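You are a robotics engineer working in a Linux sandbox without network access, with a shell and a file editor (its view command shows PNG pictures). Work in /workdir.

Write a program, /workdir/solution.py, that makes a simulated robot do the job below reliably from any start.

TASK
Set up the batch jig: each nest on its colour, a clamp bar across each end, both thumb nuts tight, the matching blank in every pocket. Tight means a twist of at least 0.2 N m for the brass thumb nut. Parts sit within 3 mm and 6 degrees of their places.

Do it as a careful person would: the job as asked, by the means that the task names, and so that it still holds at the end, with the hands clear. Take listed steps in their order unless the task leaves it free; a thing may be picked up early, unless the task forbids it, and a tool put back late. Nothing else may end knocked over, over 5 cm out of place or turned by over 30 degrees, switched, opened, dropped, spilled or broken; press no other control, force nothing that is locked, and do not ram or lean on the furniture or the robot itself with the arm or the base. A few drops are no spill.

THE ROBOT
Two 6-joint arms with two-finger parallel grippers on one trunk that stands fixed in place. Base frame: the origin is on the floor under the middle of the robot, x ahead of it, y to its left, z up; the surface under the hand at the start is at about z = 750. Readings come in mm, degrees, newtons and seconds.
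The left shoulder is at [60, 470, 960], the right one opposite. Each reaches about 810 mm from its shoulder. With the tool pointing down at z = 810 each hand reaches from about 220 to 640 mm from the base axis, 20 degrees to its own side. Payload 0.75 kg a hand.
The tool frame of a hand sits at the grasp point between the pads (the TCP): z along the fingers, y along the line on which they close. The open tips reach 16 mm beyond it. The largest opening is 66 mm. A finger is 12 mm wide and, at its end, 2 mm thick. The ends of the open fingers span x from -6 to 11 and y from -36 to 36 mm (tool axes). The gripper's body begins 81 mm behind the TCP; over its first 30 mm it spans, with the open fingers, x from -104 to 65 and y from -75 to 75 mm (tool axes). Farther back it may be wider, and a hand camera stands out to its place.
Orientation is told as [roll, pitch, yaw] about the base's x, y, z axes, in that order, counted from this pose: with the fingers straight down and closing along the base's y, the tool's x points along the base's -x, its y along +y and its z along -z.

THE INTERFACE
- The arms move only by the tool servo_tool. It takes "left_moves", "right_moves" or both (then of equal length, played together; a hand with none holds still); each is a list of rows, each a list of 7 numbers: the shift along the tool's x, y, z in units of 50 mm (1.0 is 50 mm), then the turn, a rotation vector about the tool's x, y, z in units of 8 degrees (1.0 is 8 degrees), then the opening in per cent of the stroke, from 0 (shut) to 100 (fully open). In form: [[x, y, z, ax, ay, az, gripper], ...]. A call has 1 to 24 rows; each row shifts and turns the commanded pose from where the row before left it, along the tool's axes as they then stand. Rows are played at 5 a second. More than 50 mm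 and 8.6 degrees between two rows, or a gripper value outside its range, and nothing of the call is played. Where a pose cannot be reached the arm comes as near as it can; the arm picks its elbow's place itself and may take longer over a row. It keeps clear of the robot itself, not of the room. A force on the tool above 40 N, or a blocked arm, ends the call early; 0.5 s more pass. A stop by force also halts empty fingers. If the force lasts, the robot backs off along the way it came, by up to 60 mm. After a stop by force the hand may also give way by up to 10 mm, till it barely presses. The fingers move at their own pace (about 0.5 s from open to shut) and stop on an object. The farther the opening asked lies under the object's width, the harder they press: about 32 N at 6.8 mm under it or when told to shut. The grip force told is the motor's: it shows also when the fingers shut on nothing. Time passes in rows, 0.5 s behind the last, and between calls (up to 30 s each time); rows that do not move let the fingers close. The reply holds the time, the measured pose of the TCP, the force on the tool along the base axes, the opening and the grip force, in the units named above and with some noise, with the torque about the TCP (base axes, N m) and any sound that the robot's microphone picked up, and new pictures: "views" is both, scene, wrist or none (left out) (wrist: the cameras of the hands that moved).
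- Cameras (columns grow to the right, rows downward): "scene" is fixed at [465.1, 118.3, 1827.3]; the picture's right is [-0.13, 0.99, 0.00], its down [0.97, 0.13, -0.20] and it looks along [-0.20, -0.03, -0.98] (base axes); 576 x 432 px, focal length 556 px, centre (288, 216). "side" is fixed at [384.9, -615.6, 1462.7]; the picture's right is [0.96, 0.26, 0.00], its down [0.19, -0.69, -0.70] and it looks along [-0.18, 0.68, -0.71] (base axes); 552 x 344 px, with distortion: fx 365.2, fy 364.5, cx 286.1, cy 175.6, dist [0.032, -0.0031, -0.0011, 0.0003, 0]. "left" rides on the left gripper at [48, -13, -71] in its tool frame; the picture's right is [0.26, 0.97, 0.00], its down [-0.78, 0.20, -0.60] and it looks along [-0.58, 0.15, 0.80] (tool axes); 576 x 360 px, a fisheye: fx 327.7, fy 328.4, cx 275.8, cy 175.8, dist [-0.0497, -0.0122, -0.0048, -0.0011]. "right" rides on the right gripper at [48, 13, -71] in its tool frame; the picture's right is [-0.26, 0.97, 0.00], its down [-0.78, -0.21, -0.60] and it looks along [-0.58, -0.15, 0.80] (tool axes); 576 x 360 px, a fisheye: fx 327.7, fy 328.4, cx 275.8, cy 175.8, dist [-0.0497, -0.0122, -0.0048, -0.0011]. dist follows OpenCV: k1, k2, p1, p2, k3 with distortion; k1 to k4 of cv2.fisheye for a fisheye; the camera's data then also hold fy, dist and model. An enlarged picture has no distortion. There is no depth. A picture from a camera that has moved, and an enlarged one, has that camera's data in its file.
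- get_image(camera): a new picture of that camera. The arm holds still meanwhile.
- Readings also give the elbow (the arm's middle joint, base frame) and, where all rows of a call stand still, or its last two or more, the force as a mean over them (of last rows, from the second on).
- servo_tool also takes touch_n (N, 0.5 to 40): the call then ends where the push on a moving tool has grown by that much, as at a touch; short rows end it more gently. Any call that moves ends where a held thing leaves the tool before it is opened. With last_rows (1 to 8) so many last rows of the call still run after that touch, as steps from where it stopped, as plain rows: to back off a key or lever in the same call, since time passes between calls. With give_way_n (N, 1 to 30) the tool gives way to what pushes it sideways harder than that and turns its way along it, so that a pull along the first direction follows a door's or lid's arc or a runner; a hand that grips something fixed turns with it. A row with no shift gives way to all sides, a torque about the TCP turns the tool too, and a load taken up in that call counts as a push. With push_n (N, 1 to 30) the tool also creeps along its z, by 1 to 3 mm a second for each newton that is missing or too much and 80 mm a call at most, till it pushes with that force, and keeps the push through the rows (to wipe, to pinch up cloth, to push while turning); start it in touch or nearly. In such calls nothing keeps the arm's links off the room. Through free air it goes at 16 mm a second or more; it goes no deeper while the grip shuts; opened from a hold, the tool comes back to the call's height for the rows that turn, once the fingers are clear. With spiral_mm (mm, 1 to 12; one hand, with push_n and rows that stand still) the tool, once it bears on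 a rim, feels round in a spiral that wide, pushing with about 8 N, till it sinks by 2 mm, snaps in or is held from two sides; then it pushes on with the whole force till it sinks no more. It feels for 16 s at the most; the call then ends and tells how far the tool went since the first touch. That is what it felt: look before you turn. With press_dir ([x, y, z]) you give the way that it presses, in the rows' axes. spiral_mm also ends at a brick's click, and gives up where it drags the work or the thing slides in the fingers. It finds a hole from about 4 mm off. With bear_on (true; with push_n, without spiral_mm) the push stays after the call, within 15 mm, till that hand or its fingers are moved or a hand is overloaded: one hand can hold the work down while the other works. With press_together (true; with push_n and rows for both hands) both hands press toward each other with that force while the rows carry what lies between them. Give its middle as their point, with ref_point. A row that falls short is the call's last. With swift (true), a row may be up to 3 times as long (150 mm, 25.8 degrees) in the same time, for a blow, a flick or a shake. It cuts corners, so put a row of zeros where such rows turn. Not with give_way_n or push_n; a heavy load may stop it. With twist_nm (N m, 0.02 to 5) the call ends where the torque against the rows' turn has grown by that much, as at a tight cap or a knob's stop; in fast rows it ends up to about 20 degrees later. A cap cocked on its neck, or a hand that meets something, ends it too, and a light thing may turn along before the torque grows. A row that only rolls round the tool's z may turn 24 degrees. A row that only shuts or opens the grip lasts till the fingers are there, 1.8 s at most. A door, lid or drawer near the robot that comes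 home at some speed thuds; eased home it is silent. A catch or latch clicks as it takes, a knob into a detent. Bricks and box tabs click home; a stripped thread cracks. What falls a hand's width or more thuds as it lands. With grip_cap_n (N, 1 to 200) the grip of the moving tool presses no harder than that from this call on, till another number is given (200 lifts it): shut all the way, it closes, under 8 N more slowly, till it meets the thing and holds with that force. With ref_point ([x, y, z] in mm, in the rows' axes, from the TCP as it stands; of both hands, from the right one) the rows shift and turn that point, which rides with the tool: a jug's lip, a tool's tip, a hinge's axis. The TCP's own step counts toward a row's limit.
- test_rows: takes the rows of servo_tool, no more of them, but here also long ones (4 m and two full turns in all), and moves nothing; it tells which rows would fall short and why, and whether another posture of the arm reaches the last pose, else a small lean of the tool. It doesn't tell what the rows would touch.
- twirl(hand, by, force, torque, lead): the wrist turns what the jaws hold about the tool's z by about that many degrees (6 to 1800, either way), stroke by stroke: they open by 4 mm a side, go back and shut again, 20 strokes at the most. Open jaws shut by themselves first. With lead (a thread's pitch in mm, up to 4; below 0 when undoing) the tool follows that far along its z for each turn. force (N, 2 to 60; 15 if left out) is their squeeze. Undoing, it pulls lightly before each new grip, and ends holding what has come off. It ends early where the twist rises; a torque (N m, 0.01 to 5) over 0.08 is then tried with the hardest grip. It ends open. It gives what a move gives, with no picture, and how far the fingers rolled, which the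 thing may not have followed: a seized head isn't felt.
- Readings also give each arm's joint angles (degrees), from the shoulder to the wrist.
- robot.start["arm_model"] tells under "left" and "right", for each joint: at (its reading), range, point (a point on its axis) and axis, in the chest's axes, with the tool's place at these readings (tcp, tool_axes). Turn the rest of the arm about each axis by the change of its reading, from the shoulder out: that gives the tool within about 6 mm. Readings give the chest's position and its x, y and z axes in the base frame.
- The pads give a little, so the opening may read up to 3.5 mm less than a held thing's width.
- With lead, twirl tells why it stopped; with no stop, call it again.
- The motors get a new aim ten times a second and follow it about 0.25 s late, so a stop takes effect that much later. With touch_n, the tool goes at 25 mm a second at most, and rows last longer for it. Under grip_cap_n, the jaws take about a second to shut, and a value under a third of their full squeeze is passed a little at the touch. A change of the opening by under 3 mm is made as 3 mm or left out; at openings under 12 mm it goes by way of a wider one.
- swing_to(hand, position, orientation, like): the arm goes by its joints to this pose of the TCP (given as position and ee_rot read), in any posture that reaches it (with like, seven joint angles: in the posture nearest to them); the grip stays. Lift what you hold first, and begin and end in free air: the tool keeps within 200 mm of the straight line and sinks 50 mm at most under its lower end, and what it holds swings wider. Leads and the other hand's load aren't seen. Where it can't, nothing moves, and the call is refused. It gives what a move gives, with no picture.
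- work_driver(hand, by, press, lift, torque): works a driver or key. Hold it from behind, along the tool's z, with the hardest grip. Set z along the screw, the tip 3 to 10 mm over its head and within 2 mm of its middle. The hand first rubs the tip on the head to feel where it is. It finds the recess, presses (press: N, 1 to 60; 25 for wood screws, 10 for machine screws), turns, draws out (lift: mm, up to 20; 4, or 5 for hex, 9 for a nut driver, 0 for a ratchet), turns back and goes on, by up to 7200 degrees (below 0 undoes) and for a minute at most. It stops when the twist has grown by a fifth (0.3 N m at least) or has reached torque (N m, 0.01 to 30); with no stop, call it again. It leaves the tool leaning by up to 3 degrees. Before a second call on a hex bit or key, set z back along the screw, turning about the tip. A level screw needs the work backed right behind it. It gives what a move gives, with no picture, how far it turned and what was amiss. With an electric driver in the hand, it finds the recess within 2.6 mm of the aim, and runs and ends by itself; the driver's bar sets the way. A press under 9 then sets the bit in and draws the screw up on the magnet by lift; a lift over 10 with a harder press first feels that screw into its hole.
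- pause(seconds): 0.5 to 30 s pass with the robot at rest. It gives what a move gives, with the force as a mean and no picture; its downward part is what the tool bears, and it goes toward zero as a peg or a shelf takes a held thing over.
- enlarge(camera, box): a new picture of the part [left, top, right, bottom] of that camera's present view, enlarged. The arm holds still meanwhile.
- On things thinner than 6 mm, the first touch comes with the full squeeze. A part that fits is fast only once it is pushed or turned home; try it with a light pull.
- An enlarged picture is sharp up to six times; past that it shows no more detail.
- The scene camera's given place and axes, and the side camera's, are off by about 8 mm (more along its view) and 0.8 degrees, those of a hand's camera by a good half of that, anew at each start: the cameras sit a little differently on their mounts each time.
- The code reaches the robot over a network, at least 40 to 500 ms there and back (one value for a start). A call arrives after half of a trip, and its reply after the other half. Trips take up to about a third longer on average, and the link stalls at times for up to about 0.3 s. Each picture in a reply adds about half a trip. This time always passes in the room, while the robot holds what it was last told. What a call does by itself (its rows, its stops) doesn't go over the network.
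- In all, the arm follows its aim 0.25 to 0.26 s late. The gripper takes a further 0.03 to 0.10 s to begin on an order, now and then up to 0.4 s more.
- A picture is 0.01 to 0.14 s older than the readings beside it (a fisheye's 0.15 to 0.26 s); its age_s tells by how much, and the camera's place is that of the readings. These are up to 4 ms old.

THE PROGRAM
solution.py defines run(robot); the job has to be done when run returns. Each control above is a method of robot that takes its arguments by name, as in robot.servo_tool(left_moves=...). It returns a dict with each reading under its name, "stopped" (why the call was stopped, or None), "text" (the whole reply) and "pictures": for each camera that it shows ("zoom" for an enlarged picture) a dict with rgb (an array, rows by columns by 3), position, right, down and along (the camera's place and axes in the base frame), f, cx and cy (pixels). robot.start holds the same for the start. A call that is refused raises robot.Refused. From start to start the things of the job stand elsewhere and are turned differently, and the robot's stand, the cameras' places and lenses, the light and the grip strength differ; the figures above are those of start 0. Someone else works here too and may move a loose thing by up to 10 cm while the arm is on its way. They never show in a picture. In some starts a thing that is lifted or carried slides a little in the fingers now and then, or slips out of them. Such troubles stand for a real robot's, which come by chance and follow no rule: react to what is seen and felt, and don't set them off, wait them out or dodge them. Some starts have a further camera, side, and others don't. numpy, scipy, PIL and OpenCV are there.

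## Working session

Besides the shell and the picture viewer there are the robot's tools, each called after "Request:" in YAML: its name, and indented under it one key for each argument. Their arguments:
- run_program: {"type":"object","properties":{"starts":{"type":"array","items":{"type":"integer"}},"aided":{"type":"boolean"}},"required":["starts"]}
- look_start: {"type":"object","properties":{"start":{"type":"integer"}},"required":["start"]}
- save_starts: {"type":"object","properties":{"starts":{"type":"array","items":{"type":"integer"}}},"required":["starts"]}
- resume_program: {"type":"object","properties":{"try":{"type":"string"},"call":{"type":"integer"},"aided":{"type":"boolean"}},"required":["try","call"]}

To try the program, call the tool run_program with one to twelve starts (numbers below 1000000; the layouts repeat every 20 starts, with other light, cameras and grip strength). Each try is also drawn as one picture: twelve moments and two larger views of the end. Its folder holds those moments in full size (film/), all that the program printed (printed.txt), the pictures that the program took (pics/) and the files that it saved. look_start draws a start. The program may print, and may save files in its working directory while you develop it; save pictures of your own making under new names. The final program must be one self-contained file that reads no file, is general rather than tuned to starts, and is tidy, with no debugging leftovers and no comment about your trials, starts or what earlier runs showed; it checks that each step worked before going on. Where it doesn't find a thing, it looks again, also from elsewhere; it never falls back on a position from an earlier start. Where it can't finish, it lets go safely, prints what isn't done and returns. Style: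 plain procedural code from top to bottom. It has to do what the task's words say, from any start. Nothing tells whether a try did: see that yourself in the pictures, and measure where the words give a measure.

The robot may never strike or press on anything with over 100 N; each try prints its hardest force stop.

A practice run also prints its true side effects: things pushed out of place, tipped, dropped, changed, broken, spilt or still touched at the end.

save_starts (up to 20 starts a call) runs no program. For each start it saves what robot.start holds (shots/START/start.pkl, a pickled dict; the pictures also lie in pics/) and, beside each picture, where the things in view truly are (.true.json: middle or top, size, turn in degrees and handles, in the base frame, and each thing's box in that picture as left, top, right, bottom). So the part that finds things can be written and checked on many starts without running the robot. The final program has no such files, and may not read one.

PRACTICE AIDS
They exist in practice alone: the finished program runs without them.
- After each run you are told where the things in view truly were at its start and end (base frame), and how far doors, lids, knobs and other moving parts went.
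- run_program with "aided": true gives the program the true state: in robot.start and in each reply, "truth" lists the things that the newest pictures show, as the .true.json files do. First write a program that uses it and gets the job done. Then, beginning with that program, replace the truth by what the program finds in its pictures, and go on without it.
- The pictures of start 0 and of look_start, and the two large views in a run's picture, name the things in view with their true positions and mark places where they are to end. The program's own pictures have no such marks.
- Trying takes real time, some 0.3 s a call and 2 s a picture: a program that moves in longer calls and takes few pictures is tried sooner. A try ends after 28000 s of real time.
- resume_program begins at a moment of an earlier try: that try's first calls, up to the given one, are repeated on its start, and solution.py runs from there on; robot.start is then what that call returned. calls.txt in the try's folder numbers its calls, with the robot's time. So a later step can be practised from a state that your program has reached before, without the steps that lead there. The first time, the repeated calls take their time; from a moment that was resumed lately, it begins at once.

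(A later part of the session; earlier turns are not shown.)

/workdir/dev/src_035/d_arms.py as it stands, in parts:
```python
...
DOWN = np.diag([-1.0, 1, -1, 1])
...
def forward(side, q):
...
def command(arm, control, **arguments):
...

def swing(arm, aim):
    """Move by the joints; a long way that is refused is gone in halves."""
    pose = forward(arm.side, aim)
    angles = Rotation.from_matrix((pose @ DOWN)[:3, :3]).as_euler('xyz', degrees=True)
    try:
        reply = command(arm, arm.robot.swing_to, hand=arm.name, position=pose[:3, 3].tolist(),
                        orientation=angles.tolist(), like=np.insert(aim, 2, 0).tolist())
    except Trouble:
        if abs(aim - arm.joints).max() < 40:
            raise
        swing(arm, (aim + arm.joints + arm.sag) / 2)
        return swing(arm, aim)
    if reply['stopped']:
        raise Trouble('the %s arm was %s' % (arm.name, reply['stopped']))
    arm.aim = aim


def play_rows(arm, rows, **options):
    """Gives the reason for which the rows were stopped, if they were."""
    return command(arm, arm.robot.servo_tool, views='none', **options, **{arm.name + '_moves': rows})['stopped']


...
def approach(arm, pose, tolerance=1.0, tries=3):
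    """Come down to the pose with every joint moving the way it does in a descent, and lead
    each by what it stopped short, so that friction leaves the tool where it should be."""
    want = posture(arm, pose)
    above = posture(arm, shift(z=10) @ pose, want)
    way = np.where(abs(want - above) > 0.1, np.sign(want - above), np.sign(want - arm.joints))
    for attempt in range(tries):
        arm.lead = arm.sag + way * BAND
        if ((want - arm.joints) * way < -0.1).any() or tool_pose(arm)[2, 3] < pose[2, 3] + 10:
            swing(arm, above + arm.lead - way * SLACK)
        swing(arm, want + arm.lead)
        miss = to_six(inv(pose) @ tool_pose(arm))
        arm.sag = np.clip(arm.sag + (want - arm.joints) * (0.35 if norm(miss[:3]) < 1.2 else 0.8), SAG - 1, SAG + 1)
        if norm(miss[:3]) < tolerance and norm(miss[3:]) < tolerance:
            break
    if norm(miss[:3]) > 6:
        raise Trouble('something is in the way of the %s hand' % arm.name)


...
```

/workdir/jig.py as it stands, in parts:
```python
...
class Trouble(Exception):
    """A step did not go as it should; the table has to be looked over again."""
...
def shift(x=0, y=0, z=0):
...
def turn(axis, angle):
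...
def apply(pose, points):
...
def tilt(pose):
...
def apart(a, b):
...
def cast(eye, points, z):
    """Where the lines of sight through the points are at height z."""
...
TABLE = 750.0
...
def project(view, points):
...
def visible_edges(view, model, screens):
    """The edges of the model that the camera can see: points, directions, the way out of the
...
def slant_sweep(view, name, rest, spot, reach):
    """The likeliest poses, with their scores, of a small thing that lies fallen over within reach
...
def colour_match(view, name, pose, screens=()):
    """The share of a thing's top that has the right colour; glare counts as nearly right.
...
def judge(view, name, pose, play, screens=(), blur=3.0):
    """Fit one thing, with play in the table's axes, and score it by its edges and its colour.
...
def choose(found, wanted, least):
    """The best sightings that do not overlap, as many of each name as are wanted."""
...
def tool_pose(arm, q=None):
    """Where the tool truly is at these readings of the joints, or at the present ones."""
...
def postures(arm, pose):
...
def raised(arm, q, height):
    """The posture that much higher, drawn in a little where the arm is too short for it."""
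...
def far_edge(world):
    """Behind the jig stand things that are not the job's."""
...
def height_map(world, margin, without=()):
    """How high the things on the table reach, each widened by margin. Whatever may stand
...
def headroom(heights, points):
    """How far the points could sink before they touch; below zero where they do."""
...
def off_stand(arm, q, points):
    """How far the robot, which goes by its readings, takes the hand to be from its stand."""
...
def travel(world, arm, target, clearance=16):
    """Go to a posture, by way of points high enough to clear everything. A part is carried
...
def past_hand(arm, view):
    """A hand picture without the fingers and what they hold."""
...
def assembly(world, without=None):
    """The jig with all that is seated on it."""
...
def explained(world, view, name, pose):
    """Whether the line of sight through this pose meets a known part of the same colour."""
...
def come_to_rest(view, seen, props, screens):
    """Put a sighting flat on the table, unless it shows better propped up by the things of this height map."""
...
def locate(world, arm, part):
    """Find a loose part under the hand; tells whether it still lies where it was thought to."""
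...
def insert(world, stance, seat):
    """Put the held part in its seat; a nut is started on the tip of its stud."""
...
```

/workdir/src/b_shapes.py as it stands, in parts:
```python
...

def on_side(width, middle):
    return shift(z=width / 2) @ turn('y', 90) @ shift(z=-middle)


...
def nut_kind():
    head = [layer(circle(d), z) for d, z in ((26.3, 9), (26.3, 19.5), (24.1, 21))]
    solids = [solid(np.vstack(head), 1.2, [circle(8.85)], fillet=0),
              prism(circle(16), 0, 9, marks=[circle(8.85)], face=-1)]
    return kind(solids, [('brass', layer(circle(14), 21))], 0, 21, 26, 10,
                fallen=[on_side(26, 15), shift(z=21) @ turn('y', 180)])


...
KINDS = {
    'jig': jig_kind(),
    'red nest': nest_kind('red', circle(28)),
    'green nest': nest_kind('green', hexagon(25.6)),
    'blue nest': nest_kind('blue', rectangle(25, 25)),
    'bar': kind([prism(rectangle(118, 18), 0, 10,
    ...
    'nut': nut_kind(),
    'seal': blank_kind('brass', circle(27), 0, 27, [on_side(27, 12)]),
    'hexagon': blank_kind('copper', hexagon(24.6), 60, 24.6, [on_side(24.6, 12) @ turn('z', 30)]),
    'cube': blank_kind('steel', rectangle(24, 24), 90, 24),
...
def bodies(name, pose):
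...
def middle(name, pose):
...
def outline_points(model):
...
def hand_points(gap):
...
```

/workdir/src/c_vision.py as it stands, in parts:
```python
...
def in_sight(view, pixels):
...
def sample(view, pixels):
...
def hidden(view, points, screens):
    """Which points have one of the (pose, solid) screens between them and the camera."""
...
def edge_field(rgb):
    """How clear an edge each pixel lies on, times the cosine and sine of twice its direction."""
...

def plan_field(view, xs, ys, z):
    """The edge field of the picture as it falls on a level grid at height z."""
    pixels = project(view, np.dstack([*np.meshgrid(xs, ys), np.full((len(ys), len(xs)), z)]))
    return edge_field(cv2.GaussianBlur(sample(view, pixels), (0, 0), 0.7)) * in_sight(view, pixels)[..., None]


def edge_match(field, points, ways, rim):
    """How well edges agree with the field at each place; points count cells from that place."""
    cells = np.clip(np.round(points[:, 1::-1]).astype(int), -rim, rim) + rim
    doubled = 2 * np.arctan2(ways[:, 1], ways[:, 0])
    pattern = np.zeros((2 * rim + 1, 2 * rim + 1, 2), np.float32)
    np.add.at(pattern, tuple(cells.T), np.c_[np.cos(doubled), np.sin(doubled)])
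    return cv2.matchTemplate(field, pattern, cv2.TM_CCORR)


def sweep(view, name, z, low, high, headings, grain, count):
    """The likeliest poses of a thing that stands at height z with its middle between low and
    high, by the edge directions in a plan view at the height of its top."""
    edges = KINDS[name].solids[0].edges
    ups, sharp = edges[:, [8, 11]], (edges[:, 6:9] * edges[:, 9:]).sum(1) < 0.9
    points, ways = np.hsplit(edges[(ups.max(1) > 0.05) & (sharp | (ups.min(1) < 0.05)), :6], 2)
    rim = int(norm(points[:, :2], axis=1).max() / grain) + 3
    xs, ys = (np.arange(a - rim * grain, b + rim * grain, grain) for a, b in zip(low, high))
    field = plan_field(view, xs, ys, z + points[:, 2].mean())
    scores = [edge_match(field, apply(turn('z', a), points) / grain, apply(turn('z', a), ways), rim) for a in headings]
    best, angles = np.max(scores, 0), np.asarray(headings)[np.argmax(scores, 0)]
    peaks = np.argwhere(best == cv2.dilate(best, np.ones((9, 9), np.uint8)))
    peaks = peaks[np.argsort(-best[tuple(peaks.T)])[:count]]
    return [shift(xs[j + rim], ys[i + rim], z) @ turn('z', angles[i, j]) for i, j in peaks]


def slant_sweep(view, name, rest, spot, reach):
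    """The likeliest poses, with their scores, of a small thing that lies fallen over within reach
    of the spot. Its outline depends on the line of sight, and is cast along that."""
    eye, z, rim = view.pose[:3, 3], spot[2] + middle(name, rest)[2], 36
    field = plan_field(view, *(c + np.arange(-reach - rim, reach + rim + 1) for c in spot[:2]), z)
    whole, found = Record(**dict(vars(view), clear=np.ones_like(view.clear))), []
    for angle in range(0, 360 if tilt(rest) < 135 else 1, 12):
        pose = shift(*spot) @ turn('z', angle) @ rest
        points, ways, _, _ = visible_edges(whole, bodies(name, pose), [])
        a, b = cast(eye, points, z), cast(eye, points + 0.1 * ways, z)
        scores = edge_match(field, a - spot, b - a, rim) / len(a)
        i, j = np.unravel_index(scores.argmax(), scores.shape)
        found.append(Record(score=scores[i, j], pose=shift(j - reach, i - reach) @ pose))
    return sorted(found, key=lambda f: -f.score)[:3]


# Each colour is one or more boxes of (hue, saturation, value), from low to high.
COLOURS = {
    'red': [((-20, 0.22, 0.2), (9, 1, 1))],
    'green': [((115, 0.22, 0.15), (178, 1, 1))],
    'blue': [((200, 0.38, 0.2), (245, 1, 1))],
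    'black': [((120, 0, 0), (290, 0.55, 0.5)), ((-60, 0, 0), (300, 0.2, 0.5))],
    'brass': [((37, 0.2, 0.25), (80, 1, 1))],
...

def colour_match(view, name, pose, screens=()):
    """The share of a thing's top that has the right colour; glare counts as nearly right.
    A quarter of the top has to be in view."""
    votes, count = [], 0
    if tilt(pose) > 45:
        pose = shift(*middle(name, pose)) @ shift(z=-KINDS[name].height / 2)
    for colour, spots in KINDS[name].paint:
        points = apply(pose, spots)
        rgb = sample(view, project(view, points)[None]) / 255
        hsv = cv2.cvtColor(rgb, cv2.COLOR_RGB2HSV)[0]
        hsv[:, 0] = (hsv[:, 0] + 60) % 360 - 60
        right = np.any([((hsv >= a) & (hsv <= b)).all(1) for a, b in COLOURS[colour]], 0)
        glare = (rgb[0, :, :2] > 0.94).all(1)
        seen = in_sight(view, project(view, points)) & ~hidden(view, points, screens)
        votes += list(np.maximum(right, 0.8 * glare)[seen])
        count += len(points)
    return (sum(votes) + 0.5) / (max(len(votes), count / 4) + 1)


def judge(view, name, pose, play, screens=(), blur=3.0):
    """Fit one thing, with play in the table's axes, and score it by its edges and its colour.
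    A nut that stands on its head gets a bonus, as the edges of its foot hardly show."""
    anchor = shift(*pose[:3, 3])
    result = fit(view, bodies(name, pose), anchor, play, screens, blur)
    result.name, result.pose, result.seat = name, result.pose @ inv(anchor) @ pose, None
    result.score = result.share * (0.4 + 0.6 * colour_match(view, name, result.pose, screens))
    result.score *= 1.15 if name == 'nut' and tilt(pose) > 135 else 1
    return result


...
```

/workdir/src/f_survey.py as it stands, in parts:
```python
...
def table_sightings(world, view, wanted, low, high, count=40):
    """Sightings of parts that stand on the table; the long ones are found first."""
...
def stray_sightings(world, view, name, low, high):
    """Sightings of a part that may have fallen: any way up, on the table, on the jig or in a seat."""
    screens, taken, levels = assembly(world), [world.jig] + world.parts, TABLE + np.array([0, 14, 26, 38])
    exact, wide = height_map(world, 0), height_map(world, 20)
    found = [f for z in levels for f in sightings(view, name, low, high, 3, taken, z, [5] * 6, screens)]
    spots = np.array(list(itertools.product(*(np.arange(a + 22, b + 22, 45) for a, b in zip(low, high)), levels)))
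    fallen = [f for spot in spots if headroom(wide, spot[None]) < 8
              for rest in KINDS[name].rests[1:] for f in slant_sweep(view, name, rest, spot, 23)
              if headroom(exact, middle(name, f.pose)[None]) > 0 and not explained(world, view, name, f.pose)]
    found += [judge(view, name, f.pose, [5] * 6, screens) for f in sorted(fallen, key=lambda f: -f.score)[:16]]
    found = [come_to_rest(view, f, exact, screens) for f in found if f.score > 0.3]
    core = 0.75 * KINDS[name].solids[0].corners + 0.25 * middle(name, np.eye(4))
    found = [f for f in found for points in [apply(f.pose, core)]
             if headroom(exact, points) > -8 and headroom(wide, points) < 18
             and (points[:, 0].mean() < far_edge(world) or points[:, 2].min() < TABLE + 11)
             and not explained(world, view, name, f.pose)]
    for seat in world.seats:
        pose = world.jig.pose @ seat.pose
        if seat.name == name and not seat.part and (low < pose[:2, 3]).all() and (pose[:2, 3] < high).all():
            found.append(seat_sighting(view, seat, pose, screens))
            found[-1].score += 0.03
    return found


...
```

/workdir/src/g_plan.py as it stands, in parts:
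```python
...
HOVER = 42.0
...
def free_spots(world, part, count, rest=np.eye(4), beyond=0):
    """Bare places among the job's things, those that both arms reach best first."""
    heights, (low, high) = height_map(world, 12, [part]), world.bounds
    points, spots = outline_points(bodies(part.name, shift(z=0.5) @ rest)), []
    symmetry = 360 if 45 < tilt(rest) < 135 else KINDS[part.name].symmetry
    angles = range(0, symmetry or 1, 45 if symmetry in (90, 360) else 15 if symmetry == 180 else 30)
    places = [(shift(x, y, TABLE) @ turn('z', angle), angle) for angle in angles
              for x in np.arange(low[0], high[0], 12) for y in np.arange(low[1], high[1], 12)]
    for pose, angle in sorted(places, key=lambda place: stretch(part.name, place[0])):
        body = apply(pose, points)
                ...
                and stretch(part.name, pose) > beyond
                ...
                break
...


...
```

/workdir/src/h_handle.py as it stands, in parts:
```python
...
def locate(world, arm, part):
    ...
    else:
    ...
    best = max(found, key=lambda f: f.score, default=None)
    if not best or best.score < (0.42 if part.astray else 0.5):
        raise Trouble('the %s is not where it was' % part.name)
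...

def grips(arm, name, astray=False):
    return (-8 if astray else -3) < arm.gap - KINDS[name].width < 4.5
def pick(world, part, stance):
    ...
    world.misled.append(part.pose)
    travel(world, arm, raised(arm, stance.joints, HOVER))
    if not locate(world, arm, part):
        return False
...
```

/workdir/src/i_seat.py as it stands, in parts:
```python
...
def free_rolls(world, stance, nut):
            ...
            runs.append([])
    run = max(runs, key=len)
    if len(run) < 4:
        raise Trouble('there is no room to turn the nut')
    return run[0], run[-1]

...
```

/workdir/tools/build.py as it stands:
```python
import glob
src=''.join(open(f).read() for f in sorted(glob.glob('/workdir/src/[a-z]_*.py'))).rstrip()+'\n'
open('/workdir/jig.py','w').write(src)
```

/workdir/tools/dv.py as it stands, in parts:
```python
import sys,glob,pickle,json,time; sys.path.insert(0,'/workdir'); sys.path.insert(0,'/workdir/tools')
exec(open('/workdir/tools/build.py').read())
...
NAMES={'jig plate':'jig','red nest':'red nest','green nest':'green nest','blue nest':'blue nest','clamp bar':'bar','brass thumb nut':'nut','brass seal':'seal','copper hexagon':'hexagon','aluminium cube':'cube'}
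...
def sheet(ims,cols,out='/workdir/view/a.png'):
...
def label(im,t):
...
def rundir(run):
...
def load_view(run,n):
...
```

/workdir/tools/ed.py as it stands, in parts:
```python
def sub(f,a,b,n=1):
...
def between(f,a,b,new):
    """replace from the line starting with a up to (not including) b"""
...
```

View /workdir/view/a.png

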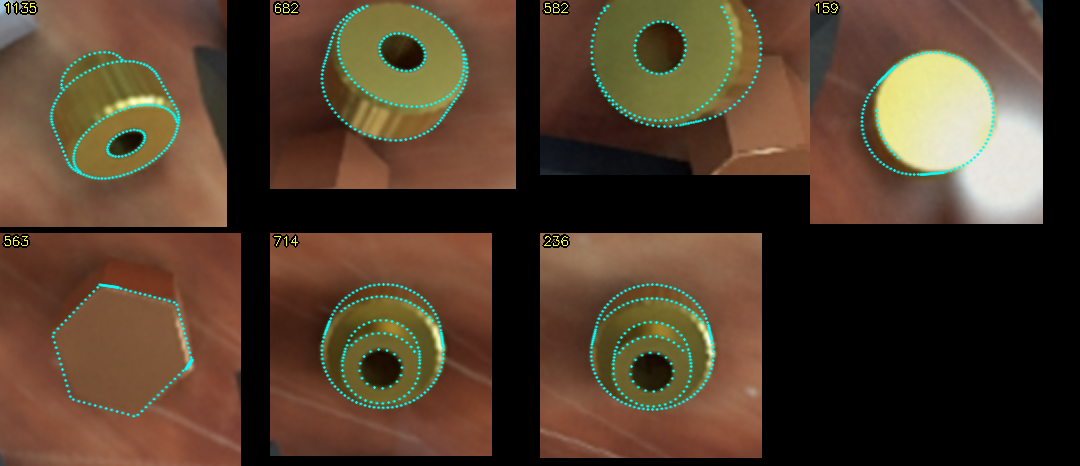

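```bash
cd /workdir; cat > /tmp/e.py <<'EOF'
import sys; sys.path.insert(0,'/workdir/tools')
from ed import *
sub('b_shapes.py','''def on_side(width, middle):
    return shift(z=width / 2) @ turn('y', 90) @ shift(z=-middle)
''','''def tipped(angle, middle, height):
    """How a part lies that is tipped by angle, with its middle at this height over the table."""
    return shift(z=height) @ turn('y', angle) @ shift(z=-middle)
''')
sub('b_shapes.py',"fallen=[on_side(26, 15), shift(z=21) @ turn('y', 180)])","fallen=[tipped(90, 15, 13), tipped(180, 10.5, 10.5), tipped(61.5, 10.5, 12)])")
sub('b_shapes.py',"[on_side(27, 12)]","[tipped(90, 12, 13.5)]")
sub('b_shapes.py',"[on_side(24.6, 12) @ turn('z', 30)]","[tipped(90, 12, 12.3) @ turn('z', 30)]")
sub('h_handle.py','''def grips(''','''def overlook(arm, grip):
    """The posture over a grip; a hand that has its camera underneath draws back to see the part."""
    over = raised(arm, grip, HOVER)
    pose = tool_pose(arm, over)
    back = postures(arm, pose @ shift(20, 0, -20)) if pose[2, 0] < -0.55 else []
    return next((q for q in back if abs(q - over).max() < 30 and off_stand(arm, q, hand_points(arm.gap)) > 3), over)


def grips(''')
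sub('h_handle.py','''    travel(world, arm, raised(arm, stance.joints, HOVER))
    if not locate''','''    travel(world, arm, overlook(arm, stance.joints))
    if not locate''')
sub('g_plan.py','''    """Bare places among the job's things, those that both arms reach best first."""
    heights, (low, high) = height_map(world, 12, [part]), world.bounds
    points, spots = outline_points(bodies(part.name, shift(z=0.5) @ rest)), []
    symmetry = 360 if 45 < tilt(rest) < 135 else KINDS[part.name].symmetry
''','''    """Bare places among the job's things, those that both arms reach best first.
    A part on its side may roll, and is kept away from the table's near edge."""
    heights, (low, high), rolls = height_map(world, 12, [part]), world.bounds, 45 < tilt(rest) < 135
    points, spots = outline_points(bodies(part.name, shift(z=0.5) @ rest)), []
    symmetry, low = (360, low + [30, 0]) if rolls else (KINDS[part.name].symmetry, low)
''')
sub('f_survey.py','key=lambda f: -f.score)[:16]]','key=lambda f: -f.score)[:20]]')
EOF
python /tmp/e.py; cd tools; cat > an80.py <<'EOF'
from dv import *
import re
# all close looks at a known tilted nut
for run,lo,hi,c in [('036_start10',760,960,(318.5,-122.5)),('036_start18',282,480,(324.5,-63.3))][int(sys.argv[1])::2]:
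  for l in open(rundir(run)+'/log.txt'):
    m=re.match(r"\s*(\d+).*look_closer -> \[(.*?)\]",l)
    if not m or not lo<int(m[1])<hi: continue
    n=int(m[1]); spot=np.array([float(x) for x in m[2].split()])
    if abs(spot[:2]-c).max()>90: continue
    v,w,arm,truth=load_view(run,n); v=past_hand(arm,v); t0=time.time()
    low, high = spot[:2] - 90, np.minimum(spot[:2] + 90, [far_edge(w) + 25, np.inf])
    F=table_sightings(w,v,['nut'],low,high,10)+stray_sightings(w,v,'nut',low,high); G=choose(F,['nut']*2,0.4)
    print(run,n,spot[:2].round(),'%.1fs'%(time.time()-t0),' | '.join('%.2f (%.2f) %s t%.0f'%(f.score,max([g.score for g in F if norm(middle(f.name,f.pose)-middle(g.name,g.pose))<20 and abs(tilt(g.pose)-tilt(f.pose))>20]+[0]),middle(f.name,f.pose).round(),tilt(f.pose)) for f in G))
EOF
python -c "import dv"; export OMP_NUM_THREADS=1; (python an80.py 0 > /tmp/o0.txt 2>&1 & python an80.py 1 > /tmp/o1.txt 2>&1; wait); cat /tmp/o0.txt /tmp/o1.txt; (timeout 400 python an70.py 1 4 > /tmp/o0.txt 2>&1 &  timeout 400 python an70.py 0 4 > /tmp/o1.txt 2>&1; wait); cat /tmp/o0.txt /tmp/o1.txt | grep "FAIL\|bad" | cut -c1-170
```

```text
036_start10 776 [ 315. -133.] 7.4s 
036_start10 873 [ 323. -111.] 6.7s 
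036_start18 299 [330. -61.] 7.0s 0.76 (0.42) [325. -64. 762.] t62 | 0.41 (0.00) [ 265. -150.  764.] t90
036_start18 303 [347.  -8.] 6.9s 0.74 (0.45) [325. -64. 762.] t62
036_start18 307 [ 347. -128.] 7.8s 0.75 (0.00) [ 374. -213.  761.] t0 | 0.61 (0.00) [ 308. -195.  761.] t0
036_start18 393 [323. -62.] 6.9s 0.75 (0.47) [326. -64. 762.] t62
036_start18 397 [347.  -8.] 6.7s 0.77 (0.49) [325. -64. 762.] t62
036_start18 401 [ 347. -128.] 6.4s 0.75 (0.37) [326. -64. 762.] t62 | 0.44 (0.00) [ 306. -196.  762.] t0
bad 0 of 37 moves 52
bad 0 of 38 moves 59
```

```bash
cd /workdir/tools; cat > an81.py <<'EOF'
from dv import *
import re,collections
R=collections.defaultdict(list); j0=J.judge; best=[]
def jd(*a,**k):
    r=j0(*a,**k); best.append((r.score,r.share)); return r
J.judge=jd
for f in sorted(glob.glob('/workdir/runs/03[456]_*/log.txt')):
    run=f.split('/')[-2]; last=None
    for l in open(f):
        m=re.search(r" pick (\S+(?: nest)?) \[(.*?)\] h(\S+) t(\S+) (\(.*?\))",l)
        if m: last=m
        if ('locate ->' in l or 'TROUBLE in locate' in l) and float(last[4])<5:
            n=int(l.split()[0]); v,w,arm,truth=load_view(run,n); c=np.array([float(x) for x in last[2].split()])
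            p=min((p for p in w.parts if p.name==last[1]),key=lambda p:norm(p.pose[:3,3]-c))
            if p.astray: continue
            J.hand_view=lambda a:v; best.clear(); old=p.pose
            try: J.locate(w,arm,p); ok=True
            except Trouble: ok=False
            s=max(best); R[p.name].append(s[0])
            if s[0]<.56: print(run,n,p.name,'%.2f share %.2f'%s,ok,'moved %.1f'%apart(old,p.pose),'true near',[round(norm(t['centre'][:2]-c[:2])) for t in truth if NAMES.get(t['name'])==p.name and norm(t['centre'][:2]-c[:2])<45])
for k,v in R.items(): print(k,len(v),np.percentile(v,[2,10,50]))
EOF
python an81.py
```

```text
034_start300 504 cube 0.11 share 0.28 False moved 0.0 true near []
034_start301 646 hexagon 0.54 share 0.55 True moved 6.1 true near [12]
034_start302 943 cube 0.33 share 0.34 False moved 0.0 true near []
034_start304 288 bar 0.09 share 0.22 False moved 0.0 true near []
034_start304 717 hexagon 0.54 share 0.54 True moved 3.3 true near [12]
034_start304 752 hexagon 0.52 share 0.53 True moved 6.8 true near [16]
034_start304 776 hexagon 0.55 share 0.56 True moved 2.6 true near [14]
034_start306 951 hexagon 0.44 share 0.45 False moved 0.0 true near [7]
034_start306 1037 hexagon 0.43 share 0.44 False moved 0.0 true near [7]
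034_start309 679 nut 0.26 share 0.28 False moved 0.0 true near [19]
034_start309 945 hexagon 0.37 share 0.68 False moved 0.0 true near [26]
034_start309 1305 nut 0.46 share 0.47 False moved 0.0 true near []
034_start310 178 bar 0.10 share 0.24 False moved 0.0 true near []
034_start310 741 hexagon 0.55 share 0.56 True moved 1.2 true near [6]
034_start310 765 hexagon 0.53 share 0.54 True moved 0.8 true near [5]
034_start315 822 hexagon 0.51 share 0.52 True moved 5.6 true near [38]
035_start16 180 nut 0.30 share 0.33 False moved 0.0 true near []
035_start16 386 nut 0.48 share 0.53 False moved 0.0 true near []
035_start9 402 seal 0.10 share 0.24 False moved 0.0 true near []
036_start13 714 nut 0.38 share 0.42 False moved 0.0 true near []
036_start18 137 seal 0.32 share 0.36 False moved 0.0 true near []
036_start18 236 nut 0.45 share 0.49 False moved 0.0 true near [18]
036_start18 1298 nut 0.33 share 0.34 False moved 0.0 true near [15]
036_start18 1804 nut 0.30 share 0.28 False moved 0.0 true near [15]
036_start4 159 seal 0.47 share 0.64 False moved 0.0 true near [16]
036_start4 204 hexagon 0.14 share 0.14 False moved 0.0 true near []
036_start7 563 hexagon 0.48 share 0.49 False moved 0.0 true near [18]
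green nest 12 [0.91 0.92 0.92]
red nest 19 [0.87 0.9  0.92]
blue nest 14 [0.92 0.93 0.95]
bar 47 [0.1  0.64 0.75]
nut 78 [0.3  0.55 0.72]
hexagon 61 [0.39 0.52 0.63]
cube 54 [0.36 0.81 0.89]
seal 78 [0.4  0.62 0.73]
```

```bash
cd /workdir; python - <<'EOF'
import sys; sys.path.insert(0,'/workdir/tools')
from ed import *
sub('h_handle.py',"(0.42 if part.astray else 0.5)","(0.5 if part.name == 'nut' and not part.astray else 0.42)")
EOF
cd tools; cat > an82.py <<'EOF'
from dv import *
ims=[]
for run,n,name,spot,c in [('036_start10',776,'nut',(315,-133),(318.5,-122.5,762)),('036_start10',873,'nut',(323,-111),(318.5,-122.5,762)),('036_start18',307,'nut',(347,-128),(325,-64,762))]:
    view,world,arm,truth=load_view(run,n); view=past_hand(arm,view); spot=np.array([*spot,750.])
    low, high = spot[:2] - 90, np.minimum(spot[:2] + 90, [far_edge(world) + 25, np.inf])
    screens, taken, levels = assembly(world), [world.jig] + world.parts, TABLE + np.array([0, 14, 26, 38])
    exact, wide = height_map(world, 0), height_map(world, 20)
    print(n,[(p.name,p.pose[:2,3].round()) for p in world.parts if norm(p.pose[:2,3]-c[:2])<60])
    spots = np.array(list(itertools.product(*(np.arange(a + 22, b + 22, 45) for a, b in zip(low, high)), levels)))
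    fallen = [f for spot in spots if headroom(wide, spot[None]) < 8 for rest in KINDS[name].rests[1:] for f in slant_sweep(view, name, rest, spot, 23)]
    for k,f in enumerate(sorted(fallen,key=lambda f:-f.score)[:60]):
        if norm(middle(name,f.pose)[:2]-c[:2])<8:
            g=judge(view,name,f.pose,[5]*6,screens); h=come_to_rest(view,g,exact,screens)
            print(' ',k,'%.2f'%f.score,middle(name,f.pose).round(),'t%.0f'%tilt(f.pose),headroom(exact, middle(name, f.pose)[None]) > 0,explained(world, view, name, f.pose),'| %.2f %.2f'%(g.score,g.share),middle(name,g.pose).round(),'t%.0f'%tilt(g.pose),'| %.2f'%h.score,middle(name,h.pose).round(),'t%.0f'%tilt(h.pose))
    u=project(view,np.array([c],float))[0]; r=65
    a=np.pad(np.clip(view.rgb,0,255).astype(np.uint8),((r,r),(r,r),(0,0)))[int(u[1]):int(u[1])+2*r,int(u[0]):int(u[0])+2*r]
    ims.append(label(cv2.resize(a,None,fx=2.4,fy=2.4,interpolation=cv2.INTER_CUBIC),str(n)))
sheet(ims,3)
EOF
python an82.py | awk '/^[0-9]/{k=0} k++<7'
```

```text
776 [('cube', array([ 321., -169.])), ('cube', array([355., -94.])), ('hexagon', array([ 273., -112.]))]
  24 0.43 [ 318. -123.  762.] t62 True False | 0.60 0.61 [ 319. -122.  761.] t61 | 0.60 [ 319. -122.  762.] t62
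873 [('cube', array([ 321., -169.])), ('cube', array([355., -94.])), ('hexagon', array([ 273., -112.]))]
  29 0.45 [ 318. -122.  762.] t62 True False | 0.68 0.69 [ 318. -122.  762.] t62 | 0.67 [ 318. -122.  762.] t62
307 [('hexagon', array([354., -83.]))]
```

View /workdir/view/a.png

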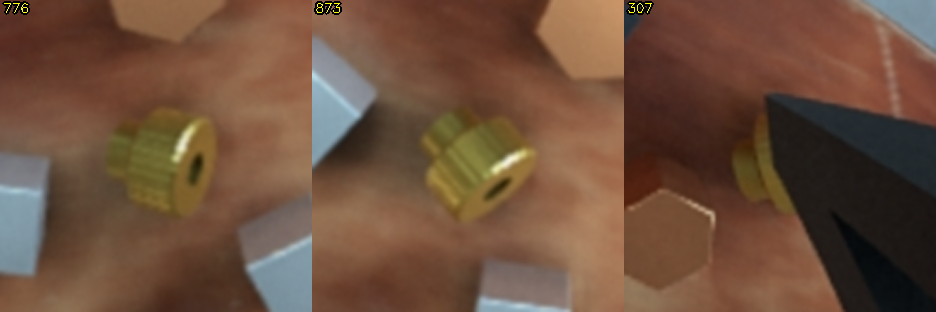

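```bash
cd /workdir; python - <<'EOF'
import sys; sys.path.insert(0,'/workdir/tools')
from ed import *
sub('f_survey.py','''    found += [judge(view, name, f.pose, [5] * 6, screens) for f in sorted(fallen, key=lambda f: -f.score)[:20]]
''','''    fallen.sort(key=lambda f: -f.score * (0.4 + 0.6 * colour_match(view, name, f.pose)))
    found += [judge(view, name, f.pose, [5] * 6, screens) for f in fallen[:20]]
''')
EOF
cd tools; python -c "import dv"; export OMP_NUM_THREADS=1; (python an80.py 0 > /tmp/o0.txt 2>&1 & python an80.py 1 > /tmp/o1.txt 2>&1; wait); cat /tmp/o0.txt /tmp/o1.txt;  python an75.py 035_start16 206 303 352 356; python an75.py 032_start11 484 492; python an75.py 034_start309 398 432 450 509; grep -n "REFUSED" ../runs/036*/log.txt | cut -c1-260; grep -B6 "TROUBLE in swing" ../runs/036_start13/log.txt | cut -c1-200 | tail -12
```

```text
Traceback (most recent call last):
  File "/workdir/tools/an80.py", line 1, in <module>
    from dv import *
  File "/workdir/tools/dv.py", line 6, in <module>
    np.set_printoptions(precision=2,suppress=True,linewidth=200)
    ^^
NameError: name 'np' is not defined
036_start18 299 [330. -61.] 6.0s 0.76 (0.42) [325. -64. 762.] t62
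036_start18 303 [347.  -8.] 6.2s 0.74 (0.47) [325. -64. 762.] t62
036_start18 307 [ 347. -128.] 6.6s 0.75 (0.00) [ 374. -213.  761.] t0 | 0.61 (0.00) [ 308. -195.  761.] t0
036_start18 393 [323. -62.] 6.7s 0.75 (0.47) [326. -64. 762.] t62
036_start18 397 [347.  -8.] 6.6s 0.77 (0.50) [325. -64. 762.] t62
036_start18 401 [ 347. -128.] 7.0s 0.75 (0.37) [326. -64. 762.] t62 | 0.44 (0.00) [ 306. -196.  762.] t0
206 [ 409. -299.] 5.6s nut 0.73 (0.56) [ 403. -299.  760.] t180
303 [ 410. -170.] 15.9s seal 0.81 (0.47) [ 366. -113.  763.] t90 | seal 0.67 (0.47) [361. -84. 763.] t0 | nut 0.51 (0.00) [ 402. -294.  760.] t0
352 [ 353. -112.] 9.4s seal 0.66 (0.40) [362. -85. 762.] t0 | seal 0.58 (0.43) [ 367. -114.  764.] t90
356 [333. -24.] 7.3s seal 0.69 (0.41) [363. -85. 762.] t0 | seal 0.61 (0.29) [ 368. -114.  763.] t90
484 [ 516. -472.] 6.6s nut 0.52 (0.44) [ 530. -467.  763.] t90
492 [ 519. -403.] 7.5s nut 0.80 (0.45) [ 530. -468.  763.] t90
398 [ 373. -230.] 5.6s nut 0.75 (0.40) [ 374. -230.  763.] t90 | nut 0.72 (0.00) [ 363. -259.  761.] t0
432 [ 371. -175.] 6.9s nut 0.75 (0.00) [ 363. -260.  761.] t0 | nut 0.70 (0.45) [ 373. -230.  763.] t90 | nut 0.43 (0.00) [ 378. -166.  761.] t0
450 [ 371. -295.] 5.7s nut 0.68 (0.00) [ 363. -258.  761.] t0 | nut 0.59 (0.44) [ 374. -229.  764.] t90
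509 [ 371. -295.] 5.8s nut 0.69 (0.00) [ 363. -258.  761.] t0 | nut 0.61 (0.43) [ 374. -229.  763.] t90
../runs/036_start1/log.txt:2:  14   20.6         REFUSED swing_to {'hand': 'left', 'position': [496.1, 121.9, 891.4], 'orientation': [0.5, -7.4, 159.9], 'like': [37.6, 56.0, 0.0, 31.9, 2.7, 99.0, -162.1]} it found no way there; nothing moved
../runs/036_start13/log.txt:74: 135  170.1       REFUSED swing_to {'hand': 'right', 'position': [323.8, 101.8, 835.8], 'orientation': [-2.2, 18.9, -92.4], 'like': [62.1, 54.9, 0.0, 46.6, 11.3, 62.7, 150.3]} it found no way there; nothing moved
../runs/036_start13/log.txt:383: 546  635.8     REFUSED swing_to {'hand': 'left', 'position': [378.7, 47.8, 848.8], 'orientation': [1.4, 52.5, 150.7], 'like': [61.8, 27.6, 0.0, 111.9, 73.1, -25.1, 129.5]} it found no way there; nothing moved
../runs/036_start13/log.txt:384: 547  638.0       REFUSED swing_to {'hand': 'left', 'position': [378.7, 47.8, 848.8], 'orientation': [1.4, 52.5, 150.7], 'like': [61.8, 27.6, 0.0, 111.9, 73.1, -25.1, 129.5]} it found no way there; nothing moved
../runs/036_start13/log.txt:385: 547  638.0         REFUSED swing_to {'hand': 'left', 'position': [340.8, -29.3, 842.5], 'orientation': [-28.8, 39.7, 80.5], 'like': [61.3, 31.7, 0.0, 101.9, 55.6, -2.2, 96.0]} it found no way there; nothing moved
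../runs/036_start18/log.txt:762:1483 2382.4     REFUSED swing_to {'hand': 'right', 'position': [432.5, 128.3, 887.5], 'orientation': [1.9, 43.8, -132.9], 'like': [61.4, 53.7, 0.0, 47.4, -19.4, 37.9, -154.0]} it found no way there; nothing moved
../runs/036_start18/log.txt:763:1484 2385.0       REFUSED swing_to {'hand': 'right', 'position': [432.5, 128.3, 887.5], 'orientation': [1.9, 43.8, -132.9], 'like': [61.4, 53.7, 0.0, 47.4, -19.4, 37.9, -154.0]} it found no way there; nothing moved
../runs/036_start18/log.txt:993:2006 3235.9     REFUSED swing_to {'hand': 'right', 'position': [376.5, 79.9, 857.4], 'orientation': [-0.6, 43.3, -168.8], 'like': [70.7, 50.8, 0.0, 58.9, -46.0, 54.5, -98.3]} it found no way there; nothing moved
../runs/036_start4/log.txt:220: 298  393.8       REFUSED swing_to {'hand': 'right', 'position': [309.5, -83.7, 836.6], 'orientation': [1.9, -45.3, -1.7], 'like': [74.3, 28.1, 0.0, 108.9, -64.2, 49.2, 122.3]} it found no way there; nothing moved
 542  632.3   approach -> miss [ 0.29 -0.19  1.   -0.1   0.04  0.1 ] 
 543  633.1   lower -> short -1.68 drift [-0.43  0.57] F [1.3, -0.4, 1.1] 
 546  635.8 pick -> True gap 26.6 (10 calls 0.1s)
 546  635.8     REFUSED swing_to {'hand': 'left', 'position': [378.7, 47.8, 848.8], 'orientation': [1.4, 52.5, 150.7], 'like': [61.8, 27.6, 0.0, 111.9, 73.1, -25.1, 129.5]} it found no way there; noth
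 547  638.0       REFUSED swing_to {'hand': 'left', 'position': [378.7, 47.8, 848.8], 'orientation': [1.4, 52.5, 150.7], 'like': [61.8, 27.6, 0.0, 111.9, 73.1, -25.1, 129.5]} it found no way there; no
 547  638.0         REFUSED swing_to {'hand': 'left', 'position': [340.8, -29.3, 842.5], 'orientation': [-28.8, 39.7, 80.5], 'like': [61.3, 31.7, 0.0, 101.9, 55.6, -2.2, 96.0]} it found no way there; 
 547  638.0         TROUBLE in swing : a move was refused: it found no way there; nothing moved
```

```bash
cd /workdir; cat > tools/build.py <<'EOF'
import glob
src=''.join(open(f).read() for f in sorted(glob.glob('/workdir/src/[a-z]_*.py'))).rstrip()+'\n'
if open('/workdir/jig.py').read()!=src: open('/workdir/jig.py','w').write(src)
EOF
cd tools; python an80.py 0; cd ..; awk 'length>120{print FILENAME": "FNR": "length}' src/*.py; python - <<'EOF'
import ast,re,collections
s=open('/workdir/jig.py').read(); t=ast.parse(s)
names=collections.Counter(n.id for n in ast.walk(t) if isinstance(n,ast.Name) and isinstance(n.ctx,ast.Load))
for n in t.body:
    if isinstance(n,ast.FunctionDef) and not names[n.name]: print('unused fn',n.name)
    if isinstance(n,ast.Assign):
        for x in ast.walk(n.targets[0]):
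            if isinstance(x,ast.Name) and not names[x.id]: print('unused const',x.id)
import builtins
glob={n.name for n in t.body if isinstance(n,(ast.FunctionDef,ast.ClassDef))}|{x.id for n in t.body if isinstance(n,ast.Assign) for x in ast.walk(n.targets[0]) if isinstance(x,ast.Name)}|{(a.asname or a.name) for n in t.body if isinstance(n,(ast.Import,ast.ImportFrom)) for a in n.names}|set(dir(builtins))
for f in t.body:
    if isinstance(f,ast.FunctionDef):
        st={n.id for n in ast.walk(f) if isinstance(n,ast.Name) and isinstance(n.ctx,ast.Store)}|{a.arg for a in ast.walk(f) if isinstance(a,ast.arg)}|{n.name for n in ast.walk(f) if isinstance(n,(ast.FunctionDef,ast.ExceptHandler)) and n is not f and n.name}
        ld={n.id for n in ast.walk(f) if isinstance(n,ast.Name) and isinstance(n.ctx,ast.Load)}
        if st-ld-{'_'}: print(f.name,'unused',st-ld-{'_'})
        if ld-st-glob: print(f.name,'UNDEFINED',ld-st-glob)
        sh=(st&glob)-set(dir(builtins))
        if sh: print(f.name,'shadows',sh)
EOF
```

```text
036_start10 776 [ 315. -133.] 6.0s 0.60 (0.31) [ 319. -122.  762.] t62
036_start10 873 [ 323. -111.] 5.5s 
tipped shadows {'middle'}
swing shadows {'aim'}
approach unused {'attempt'}
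free_rolls shadows {'run'}
```

```bash
cd /workdir/tools; cat > an83.py <<'EOF'
from dv import *
for run,n,name,spot,c in [('036_start10',873,'nut',(323,-111),(318.5,-122.5,762))]:
    view,world,arm,truth=load_view(run,n); view=past_hand(arm,view); spot=np.array([*spot,750.])
    low, high = spot[:2] - 90, np.minimum(spot[:2] + 90, [far_edge(world) + 25, np.inf])
    screens, taken, levels = assembly(world), [world.jig] + world.parts, TABLE + np.array([0, 14, 26, 38])
    exact, wide = height_map(world, 0), height_map(world, 20)
    print(n,[(p.name,p.pose[:2,3].round()) for p in world.parts if norm(p.pose[:2,3]-c[:2])<120])
    spots = np.array(list(itertools.product(*(np.arange(a + 22, b + 22, 45) for a, b in zip(low, high)), levels)))
    fallen = [f for spot in spots if headroom(wide, spot[None]) < 8 for rest in KINDS[name].rests[1:] for f in slant_sweep(view, name, rest, spot, 23) if headroom(exact, middle(name, f.pose)[None]) > 0 and not explained(world, view, name, f.pose)]
    fallen.sort(key=lambda f: -f.score * (0.4 + 0.6 * colour_match(view, name, f.pose)))
    for k,f in enumerate(fallen[:26]): print(k,'%.2f %.2f'%(f.score,colour_match(view,name,f.pose)),middle(name,f.pose).round(),round(tilt(f.pose)),project(view,middle(name,f.pose)[None]).round(),len(visible_edges(view,bodies(name,f.pose),[])[0]))
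EOF
python an83.py
```

```text
873 [('cube', array([ 407., -130.])), ('cube', array([ 321., -169.])), ('cube', array([355., -94.])), ('hexagon', array([ 273., -112.]))]
0 0.45 0.97 [ 318. -122.  762.] 62 [[257.  89.]] 198
1 0.54 0.03 [ 317. -164.  777.] 90 [[188.  69.]] 133
2 0.54 0.03 [ 317. -164.  777.] 90 [[187.  68.]] 127
3 0.53 0.03 [ 313. -162.  789.] 90 [[187.  68.]] 127
4 0.50 0.03 [342. -97. 789.] 90 [[279. 158.]] 163
5 0.50 0.03 [ 313. -162.  789.] 90 [[188.  70.]] 132
6 0.48 0.03 [ 273. -110.  774.] 180 [[311.  35.]] 164
7 0.48 0.03 [349. -95. 777.] 90 [[277. 159.]] 163
8 0.47 0.03 [ 320. -166.  776.] 62 [[183.  72.]] 196
9 0.47 0.03 [ 270. -111.  776.] 62 [[312.  30.]] 198
10 0.47 0.03 [ 317. -164.  777.] 90 [[188.  68.]] 133
11 0.47 0.03 [ 276. -111.  776.] 62 [[307.  39.]] 199
12 0.47 0.03 [ 319. -167.  776.] 62 [[182.  69.]] 195
13 0.47 0.03 [ 321. -165.  776.] 62 [[184.  74.]] 162
14 0.46 0.03 [ 323. -165.  777.] 90 [[182.  77.]] 127
15 0.46 0.03 [ 273. -111.  774.] 180 [[309.  34.]] 164
16 0.46 0.03 [ 389. -126.  788.] 62 [[205. 200.]] 192
17 0.45 0.03 [ 315. -165.  788.] 62 [[181.  70.]] 195
18 0.45 0.03 [ 387. -129.  789.] 90 [[202. 196.]] 200
19 0.45 0.03 [ 313. -162.  789.] 90 [[187.  69.]] 127
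20 0.44 0.03 [356. -34. 762.] 62 [[350. 188.]] 132
21 0.44 0.03 [354. -92. 776.] 62 [[277. 166.]] 190
22 0.44 0.03 [ 311. -165.  788.] 62 [[184.  63.]] 197
23 0.44 0.03 [ 315. -164.  788.] 62 [[183.  70.]] 196
24 0.43 0.03 [ 274. -110.  777.] 90 [[310.  37.]] 134
25 0.43 0.03 [ 270. -111.  776.] 62 [[312.  30.]] 198
```

```bash
cd /workdir/tools; cat >> an83.py <<'EOF'
    g=judge(view,name,fallen[0].pose,[5]*6,screens); h=come_to_rest(view,g,exact,screens); print(g.score,h.score,middle(name,h.pose))
    for sp in [(323,-111),(322.6,-111.4),(323.4,-110.6),(323.3,-111.3)]:
        low=np.array(sp)-90.; high=np.array(sp)+90.
        print([('%.2f'%f.score,middle(name,f.pose).round(),round(tilt(f.pose))) for f in stray_sightings(world,view,name,low,high)])
        for f in slant_sweep(view,name,KINDS[name].rests[3],np.r_[low+22+45*np.array([1,1]),750],23)+slant_sweep(view,name,KINDS[name].rests[3],np.r_[low+22+45*np.array([1,2]),750],23): print('   %.2f'%f.score,middle(name,f.pose).round(1),np.degrees(np.arctan2(f.pose[1,2],f.pose[0,2])).round())
EOF
python an83.py | tail -29; grep "^ 873" ../runs/036_start10/log.txt | cut -c1-100
```

```text
0.6766055803770269 0.6749846015356801 [ 318.04 -122.19  762.  ]
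[('0.67', array([ 318., -122.,  762.]), 62)]
   0.45 [ 318. -122.  762.] 72.0
   0.42 [ 277. -111.  762.] 132.0
   0.42 [ 277. -111.  762.] 168.0
   0.53 [ 277. -108.  762.] -168.0
   0.47 [ 277. -110.  762.] 180.0
   0.45 [ 277. -108.  762.] -156.0
[('0.68', array([ 318., -122.,  762.]), 62), ('0.39', array([ 317., -121.,  760.]), 180)]
   0.46 [ 276.6 -111.4  762. ] 132.0
   0.43 [ 318.6 -122.4  762. ] 72.0
   0.41 [ 276.6 -111.4  762. ] 144.0
   0.56 [ 276.6 -108.4  762. ] -168.0
   0.50 [ 276.6 -109.4  762. ] 180.0
   0.46 [ 276.6 -107.4  762. ] -156.0
[('0.68', array([ 318., -122.,  762.]), 62), ('0.39', array([ 317., -121.,  760.]), 180)]
   0.43 [ 277.4 -110.6  762. ] 168.0
   0.41 [ 317.4 -121.6  762. ] 72.0
   0.39 [ 277.4 -110.6  762. ] 144.0
   0.49 [ 277.4 -108.6  762. ] -168.0
   0.45 [ 277.4 -109.6  762. ] 180.0
   0.42 [ 277.4 -106.6  762. ] -156.0
[('0.68', array([ 318., -122.,  762.]), 62), ('0.27', array([ 318., -117.,  763.]), 90), ('0.39', array([ 317., -121.,  760.]), 180)]
   0.44 [ 318.3 -122.3  762. ] 72.0
   0.39 [ 277.3 -111.3  762. ] 144.0
   0.38 [ 277.3 -111.3  762. ] 132.0
   0.50 [ 277.3 -108.3  762. ] -168.0
   0.46 [ 277.3 -109.3  762. ] 180.0
   0.43 [ 277.3 -107.3  762. ] -156.0
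 873 1020.2   look_closer -> [ 322.68 -110.54  750.12] [] (4 calls 2.7s)
```

```bash
cd /workdir; python - <<'EOF'
import sys; sys.path.insert(0,'/workdir/tools')
from ed import *
s=open('/workdir/src/c_vision.py').read()
colours=s[s.index('# Each colour is'):s.index('def colour_match(')]
sub('c_vision.py',colours,'')
between('c_vision.py','def plan_field(','def edge_match(','''def plan_grid(xs, ys, z):
    return np.dstack([*np.meshgrid(xs, ys), np.full((len(ys), len(xs)), z)])


def plan_field(view, grid):
    """The edge field of the picture as it falls on a level grid of points."""
    pixels = project(view, grid)
    return edge_field(cv2.GaussianBlur(sample(view, pixels), (0, 0), 0.7)) * in_sight(view, pixels)[..., None]


''')
sub('c_vision.py','plan_field(view, xs, ys, z + points[:, 2].mean())','plan_field(view, plan_grid(xs, ys, z + points[:, 2].mean()))')
between('c_vision.py','def slant_sweep(','def colour_match(',colours+'''def has_colour(view, grid, colour):
    """Which points of a grid show this colour; glare counts as nearly right."""
    rgb = sample(view, project(view, grid)) / 255
    hsv = cv2.cvtColor(rgb, cv2.COLOR_RGB2HSV)
    hsv[..., 0] = (hsv[..., 0] + 60) % 360 - 60
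    right = np.any([((hsv >= a) & (hsv <= b)).all(2) for a, b in COLOURS[colour]], 0)
    return np.maximum(right, 0.8 * (rgb[..., :2] > 0.94).all(2))


def slant_sweep(view, name, rest, spot, reach):
    """The likeliest poses, with their scores, of a small thing that lies fallen over within reach
    of the spot. Its outline depends on the line of sight, and is cast along that."""
    eye, z, rim = view.pose[:3, 3], spot[2] + middle(name, rest)[2], 36
    grid = plan_grid(*(c + np.arange(-reach - rim, reach + rim + 1) for c in spot[:2]), z)
    tint = cv2.blur(has_colour(view, grid, KINDS[name].paint[0][0]), (13, 13))[rim:-rim, rim:-rim]
    if tint.max() < 0.15:
        return []
    field, whole, found = plan_field(view, grid), Record(**dict(vars(view), clear=np.ones_like(view.clear))), []
    for angle in range(0, 360 if tilt(rest) < 135 else 1, 12):
        pose = shift(*spot) @ turn('z', angle) @ rest
        points, ways, _, _ = visible_edges(whole, bodies(name, pose), [])
        a, b = cast(eye, points, z), cast(eye, points + 0.1 * ways, z)
        scores = edge_match(field, a - spot, b - a, rim) / len(a) * (0.4 + 0.6 * tint)
        i, j = np.unravel_index(scores.argmax(), scores.shape)
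        found.append(Record(score=scores[i, j], pose=shift(j - reach, i - reach) @ pose))
    return sorted(found, key=lambda f: -f.score)[:3]


''')
between('c_vision.py','def colour_match(','def judge(','''def colour_match(view, name, pose, screens=()):
    """The share of a thing's top that has the right colour; a quarter of the top has to be in view."""
    votes, count = [], 0
    if tilt(pose) > 45:
        pose = shift(*middle(name, pose)) @ shift(z=-KINDS[name].height / 2)
    for colour, spots in KINDS[name].paint:
        points = apply(pose, spots)
        seen = in_sight(view, project(view, points)) & ~hidden(view, points, screens)
        votes += list(has_colour(view, points[None], colour)[0, seen])
        count += len(points)
    return (sum(votes) + 0.5) / (max(len(votes), count / 4) + 1)


''')
sub('f_survey.py','''    fallen.sort(key=lambda f: -f.score * (0.4 + 0.6 * colour_match(view, name, f.pose)))
    found += [judge(view, name, f.pose, [5] * 6, screens) for f in fallen[:20]]
''','''    found += [judge(view, name, f.pose, [5] * 6, screens) for f in sorted(fallen, key=lambda f: -f.score)[:20]]
''')
sub('b_shapes.py','''def tipped(angle, middle, height):
    """How a part lies that is tipped by angle, with its middle at this height over the table."""
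    return shift(z=height) @ turn('y', angle) @ shift(z=-middle)''','''def tipped(angle, pivot, height):
    """How a part lies that is tipped by angle, with the pivot on its axis at this height over the table."""
    return shift(z=height) @ turn('y', angle) @ shift(z=-pivot)''')
sub('d_arms.py','for attempt in range(tries):','for _ in range(tries):')
between('d_arms.py','def swing(','def play_rows(','''def swing(arm, target):
    """Move by the joints; a long way that is refused is gone in halves."""
    pose = forward(arm.side, target)
    angles = Rotation.from_matrix((pose @ DOWN)[:3, :3]).as_euler('xyz', degrees=True)
    try:
        reply = command(arm, arm.robot.swing_to, hand=arm.name, position=pose[:3, 3].tolist(),
                        orientation=angles.tolist(), like=np.insert(target, 2, 0).tolist())
    except Trouble:
        if abs(target - arm.joints).max() < 40:
            raise
        swing(arm, (target + arm.joints + arm.sag) / 2)
        return swing(arm, target)
    if reply['stopped']:
        raise Trouble('the %s arm was %s' % (arm.name, reply['stopped']))
    arm.aim = target


''')
sub('i_seat.py','''    run = max(runs, key=len)
    if len(run) < 4:
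        raise Trouble('there is no room to turn the nut')
    return run[0], run[-1]''','''    longest = max(runs, key=len)
    if len(longest) < 4:
        raise Trouble('there is no room to turn the nut')
    return longest[0], longest[-1]''')
EOF
cd tools; python -c "import dv"; export OMP_NUM_THREADS=1; (python an80.py 0 > /tmp/o0.txt 2>&1 & python an80.py 1 > /tmp/o1.txt 2>&1; wait); cat /tmp/o0.txt /tmp/o1.txt;  python an75.py 035_start16 206 240 303 352 356; python an75.py 032_start11 484 492; python an75.py 034_start309 398 432 450 509
```

```text
036_start10 776 [ 315. -133.] 3.5s 0.60 (0.32) [ 319. -122.  762.] t62
036_start10 873 [ 323. -111.] 2.1s 0.68 (0.40) [ 318. -122.  762.] t62
036_start18 299 [330. -61.] 4.3s 0.76 (0.42) [325. -64. 762.] t62
036_start18 303 [347.  -8.] 4.0s 0.75 (0.47) [325. -64. 762.] t62
036_start18 307 [ 347. -128.] 3.6s 0.75 (0.00) [ 374. -213.  761.] t0 | 0.61 (0.00) [ 308. -195.  761.] t0
036_start18 393 [323. -62.] 4.2s 0.75 (0.47) [326. -64. 762.] t62
036_start18 397 [347.  -8.] 3.6s 0.77 (0.50) [325. -64. 762.] t62
036_start18 401 [ 347. -128.] 3.1s 0.75 (0.37) [326. -64. 762.] t62 | 0.44 (0.00) [ 306. -196.  762.] t0
206 [ 409. -299.] 2.2s nut 0.73 (0.56) [ 403. -299.  761.] t180
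240 [ 404. -301.] 2.1s nut 0.72 (0.52) [ 403. -300.  760.] t180
303 [ 410. -170.] 8.7s seal 0.81 (0.47) [ 366. -113.  763.] t90 | seal 0.67 (0.47) [361. -84. 763.] t0 | nut 0.51 (0.00) [ 402. -294.  760.] t0
352 [ 353. -112.] 3.6s seal 0.66 (0.40) [362. -85. 762.] t0 | seal 0.58 (0.43) [ 367. -114.  764.] t90
356 [333. -24.] 3.1s seal 0.69 (0.41) [363. -85. 762.] t0 | seal 0.61 (0.37) [ 368. -114.  763.] t90
484 [ 516. -472.] 1.9s nut 0.52 (0.44) [ 530. -467.  763.] t90
492 [ 519. -403.] 2.9s nut 0.80 (0.45) [ 530. -468.  763.] t90
398 [ 373. -230.] 4.1s nut 0.75 (0.40) [ 374. -230.  763.] t90 | nut 0.72 (0.00) [ 363. -259.  761.] t0 | nut 0.43 (0.00) [ 368. -231.  782.] t69
432 [ 371. -175.] 3.3s nut 0.75 (0.00) [ 363. -260.  761.] t0 | nut 0.70 (0.45) [ 373. -230.  763.] t90 | nut 0.43 (0.00) [ 378. -166.  761.] t0
450 [ 371. -295.] 3.5s nut 0.68 (0.00) [ 363. -258.  761.] t0 | nut 0.59 (0.44) [ 374. -229.  764.] t90
509 [ 371. -295.] 3.5s nut 0.69 (0.00) [ 363. -258.  761.] t0 | nut 0.61 (0.43) [ 374. -229.  763.] t90
```

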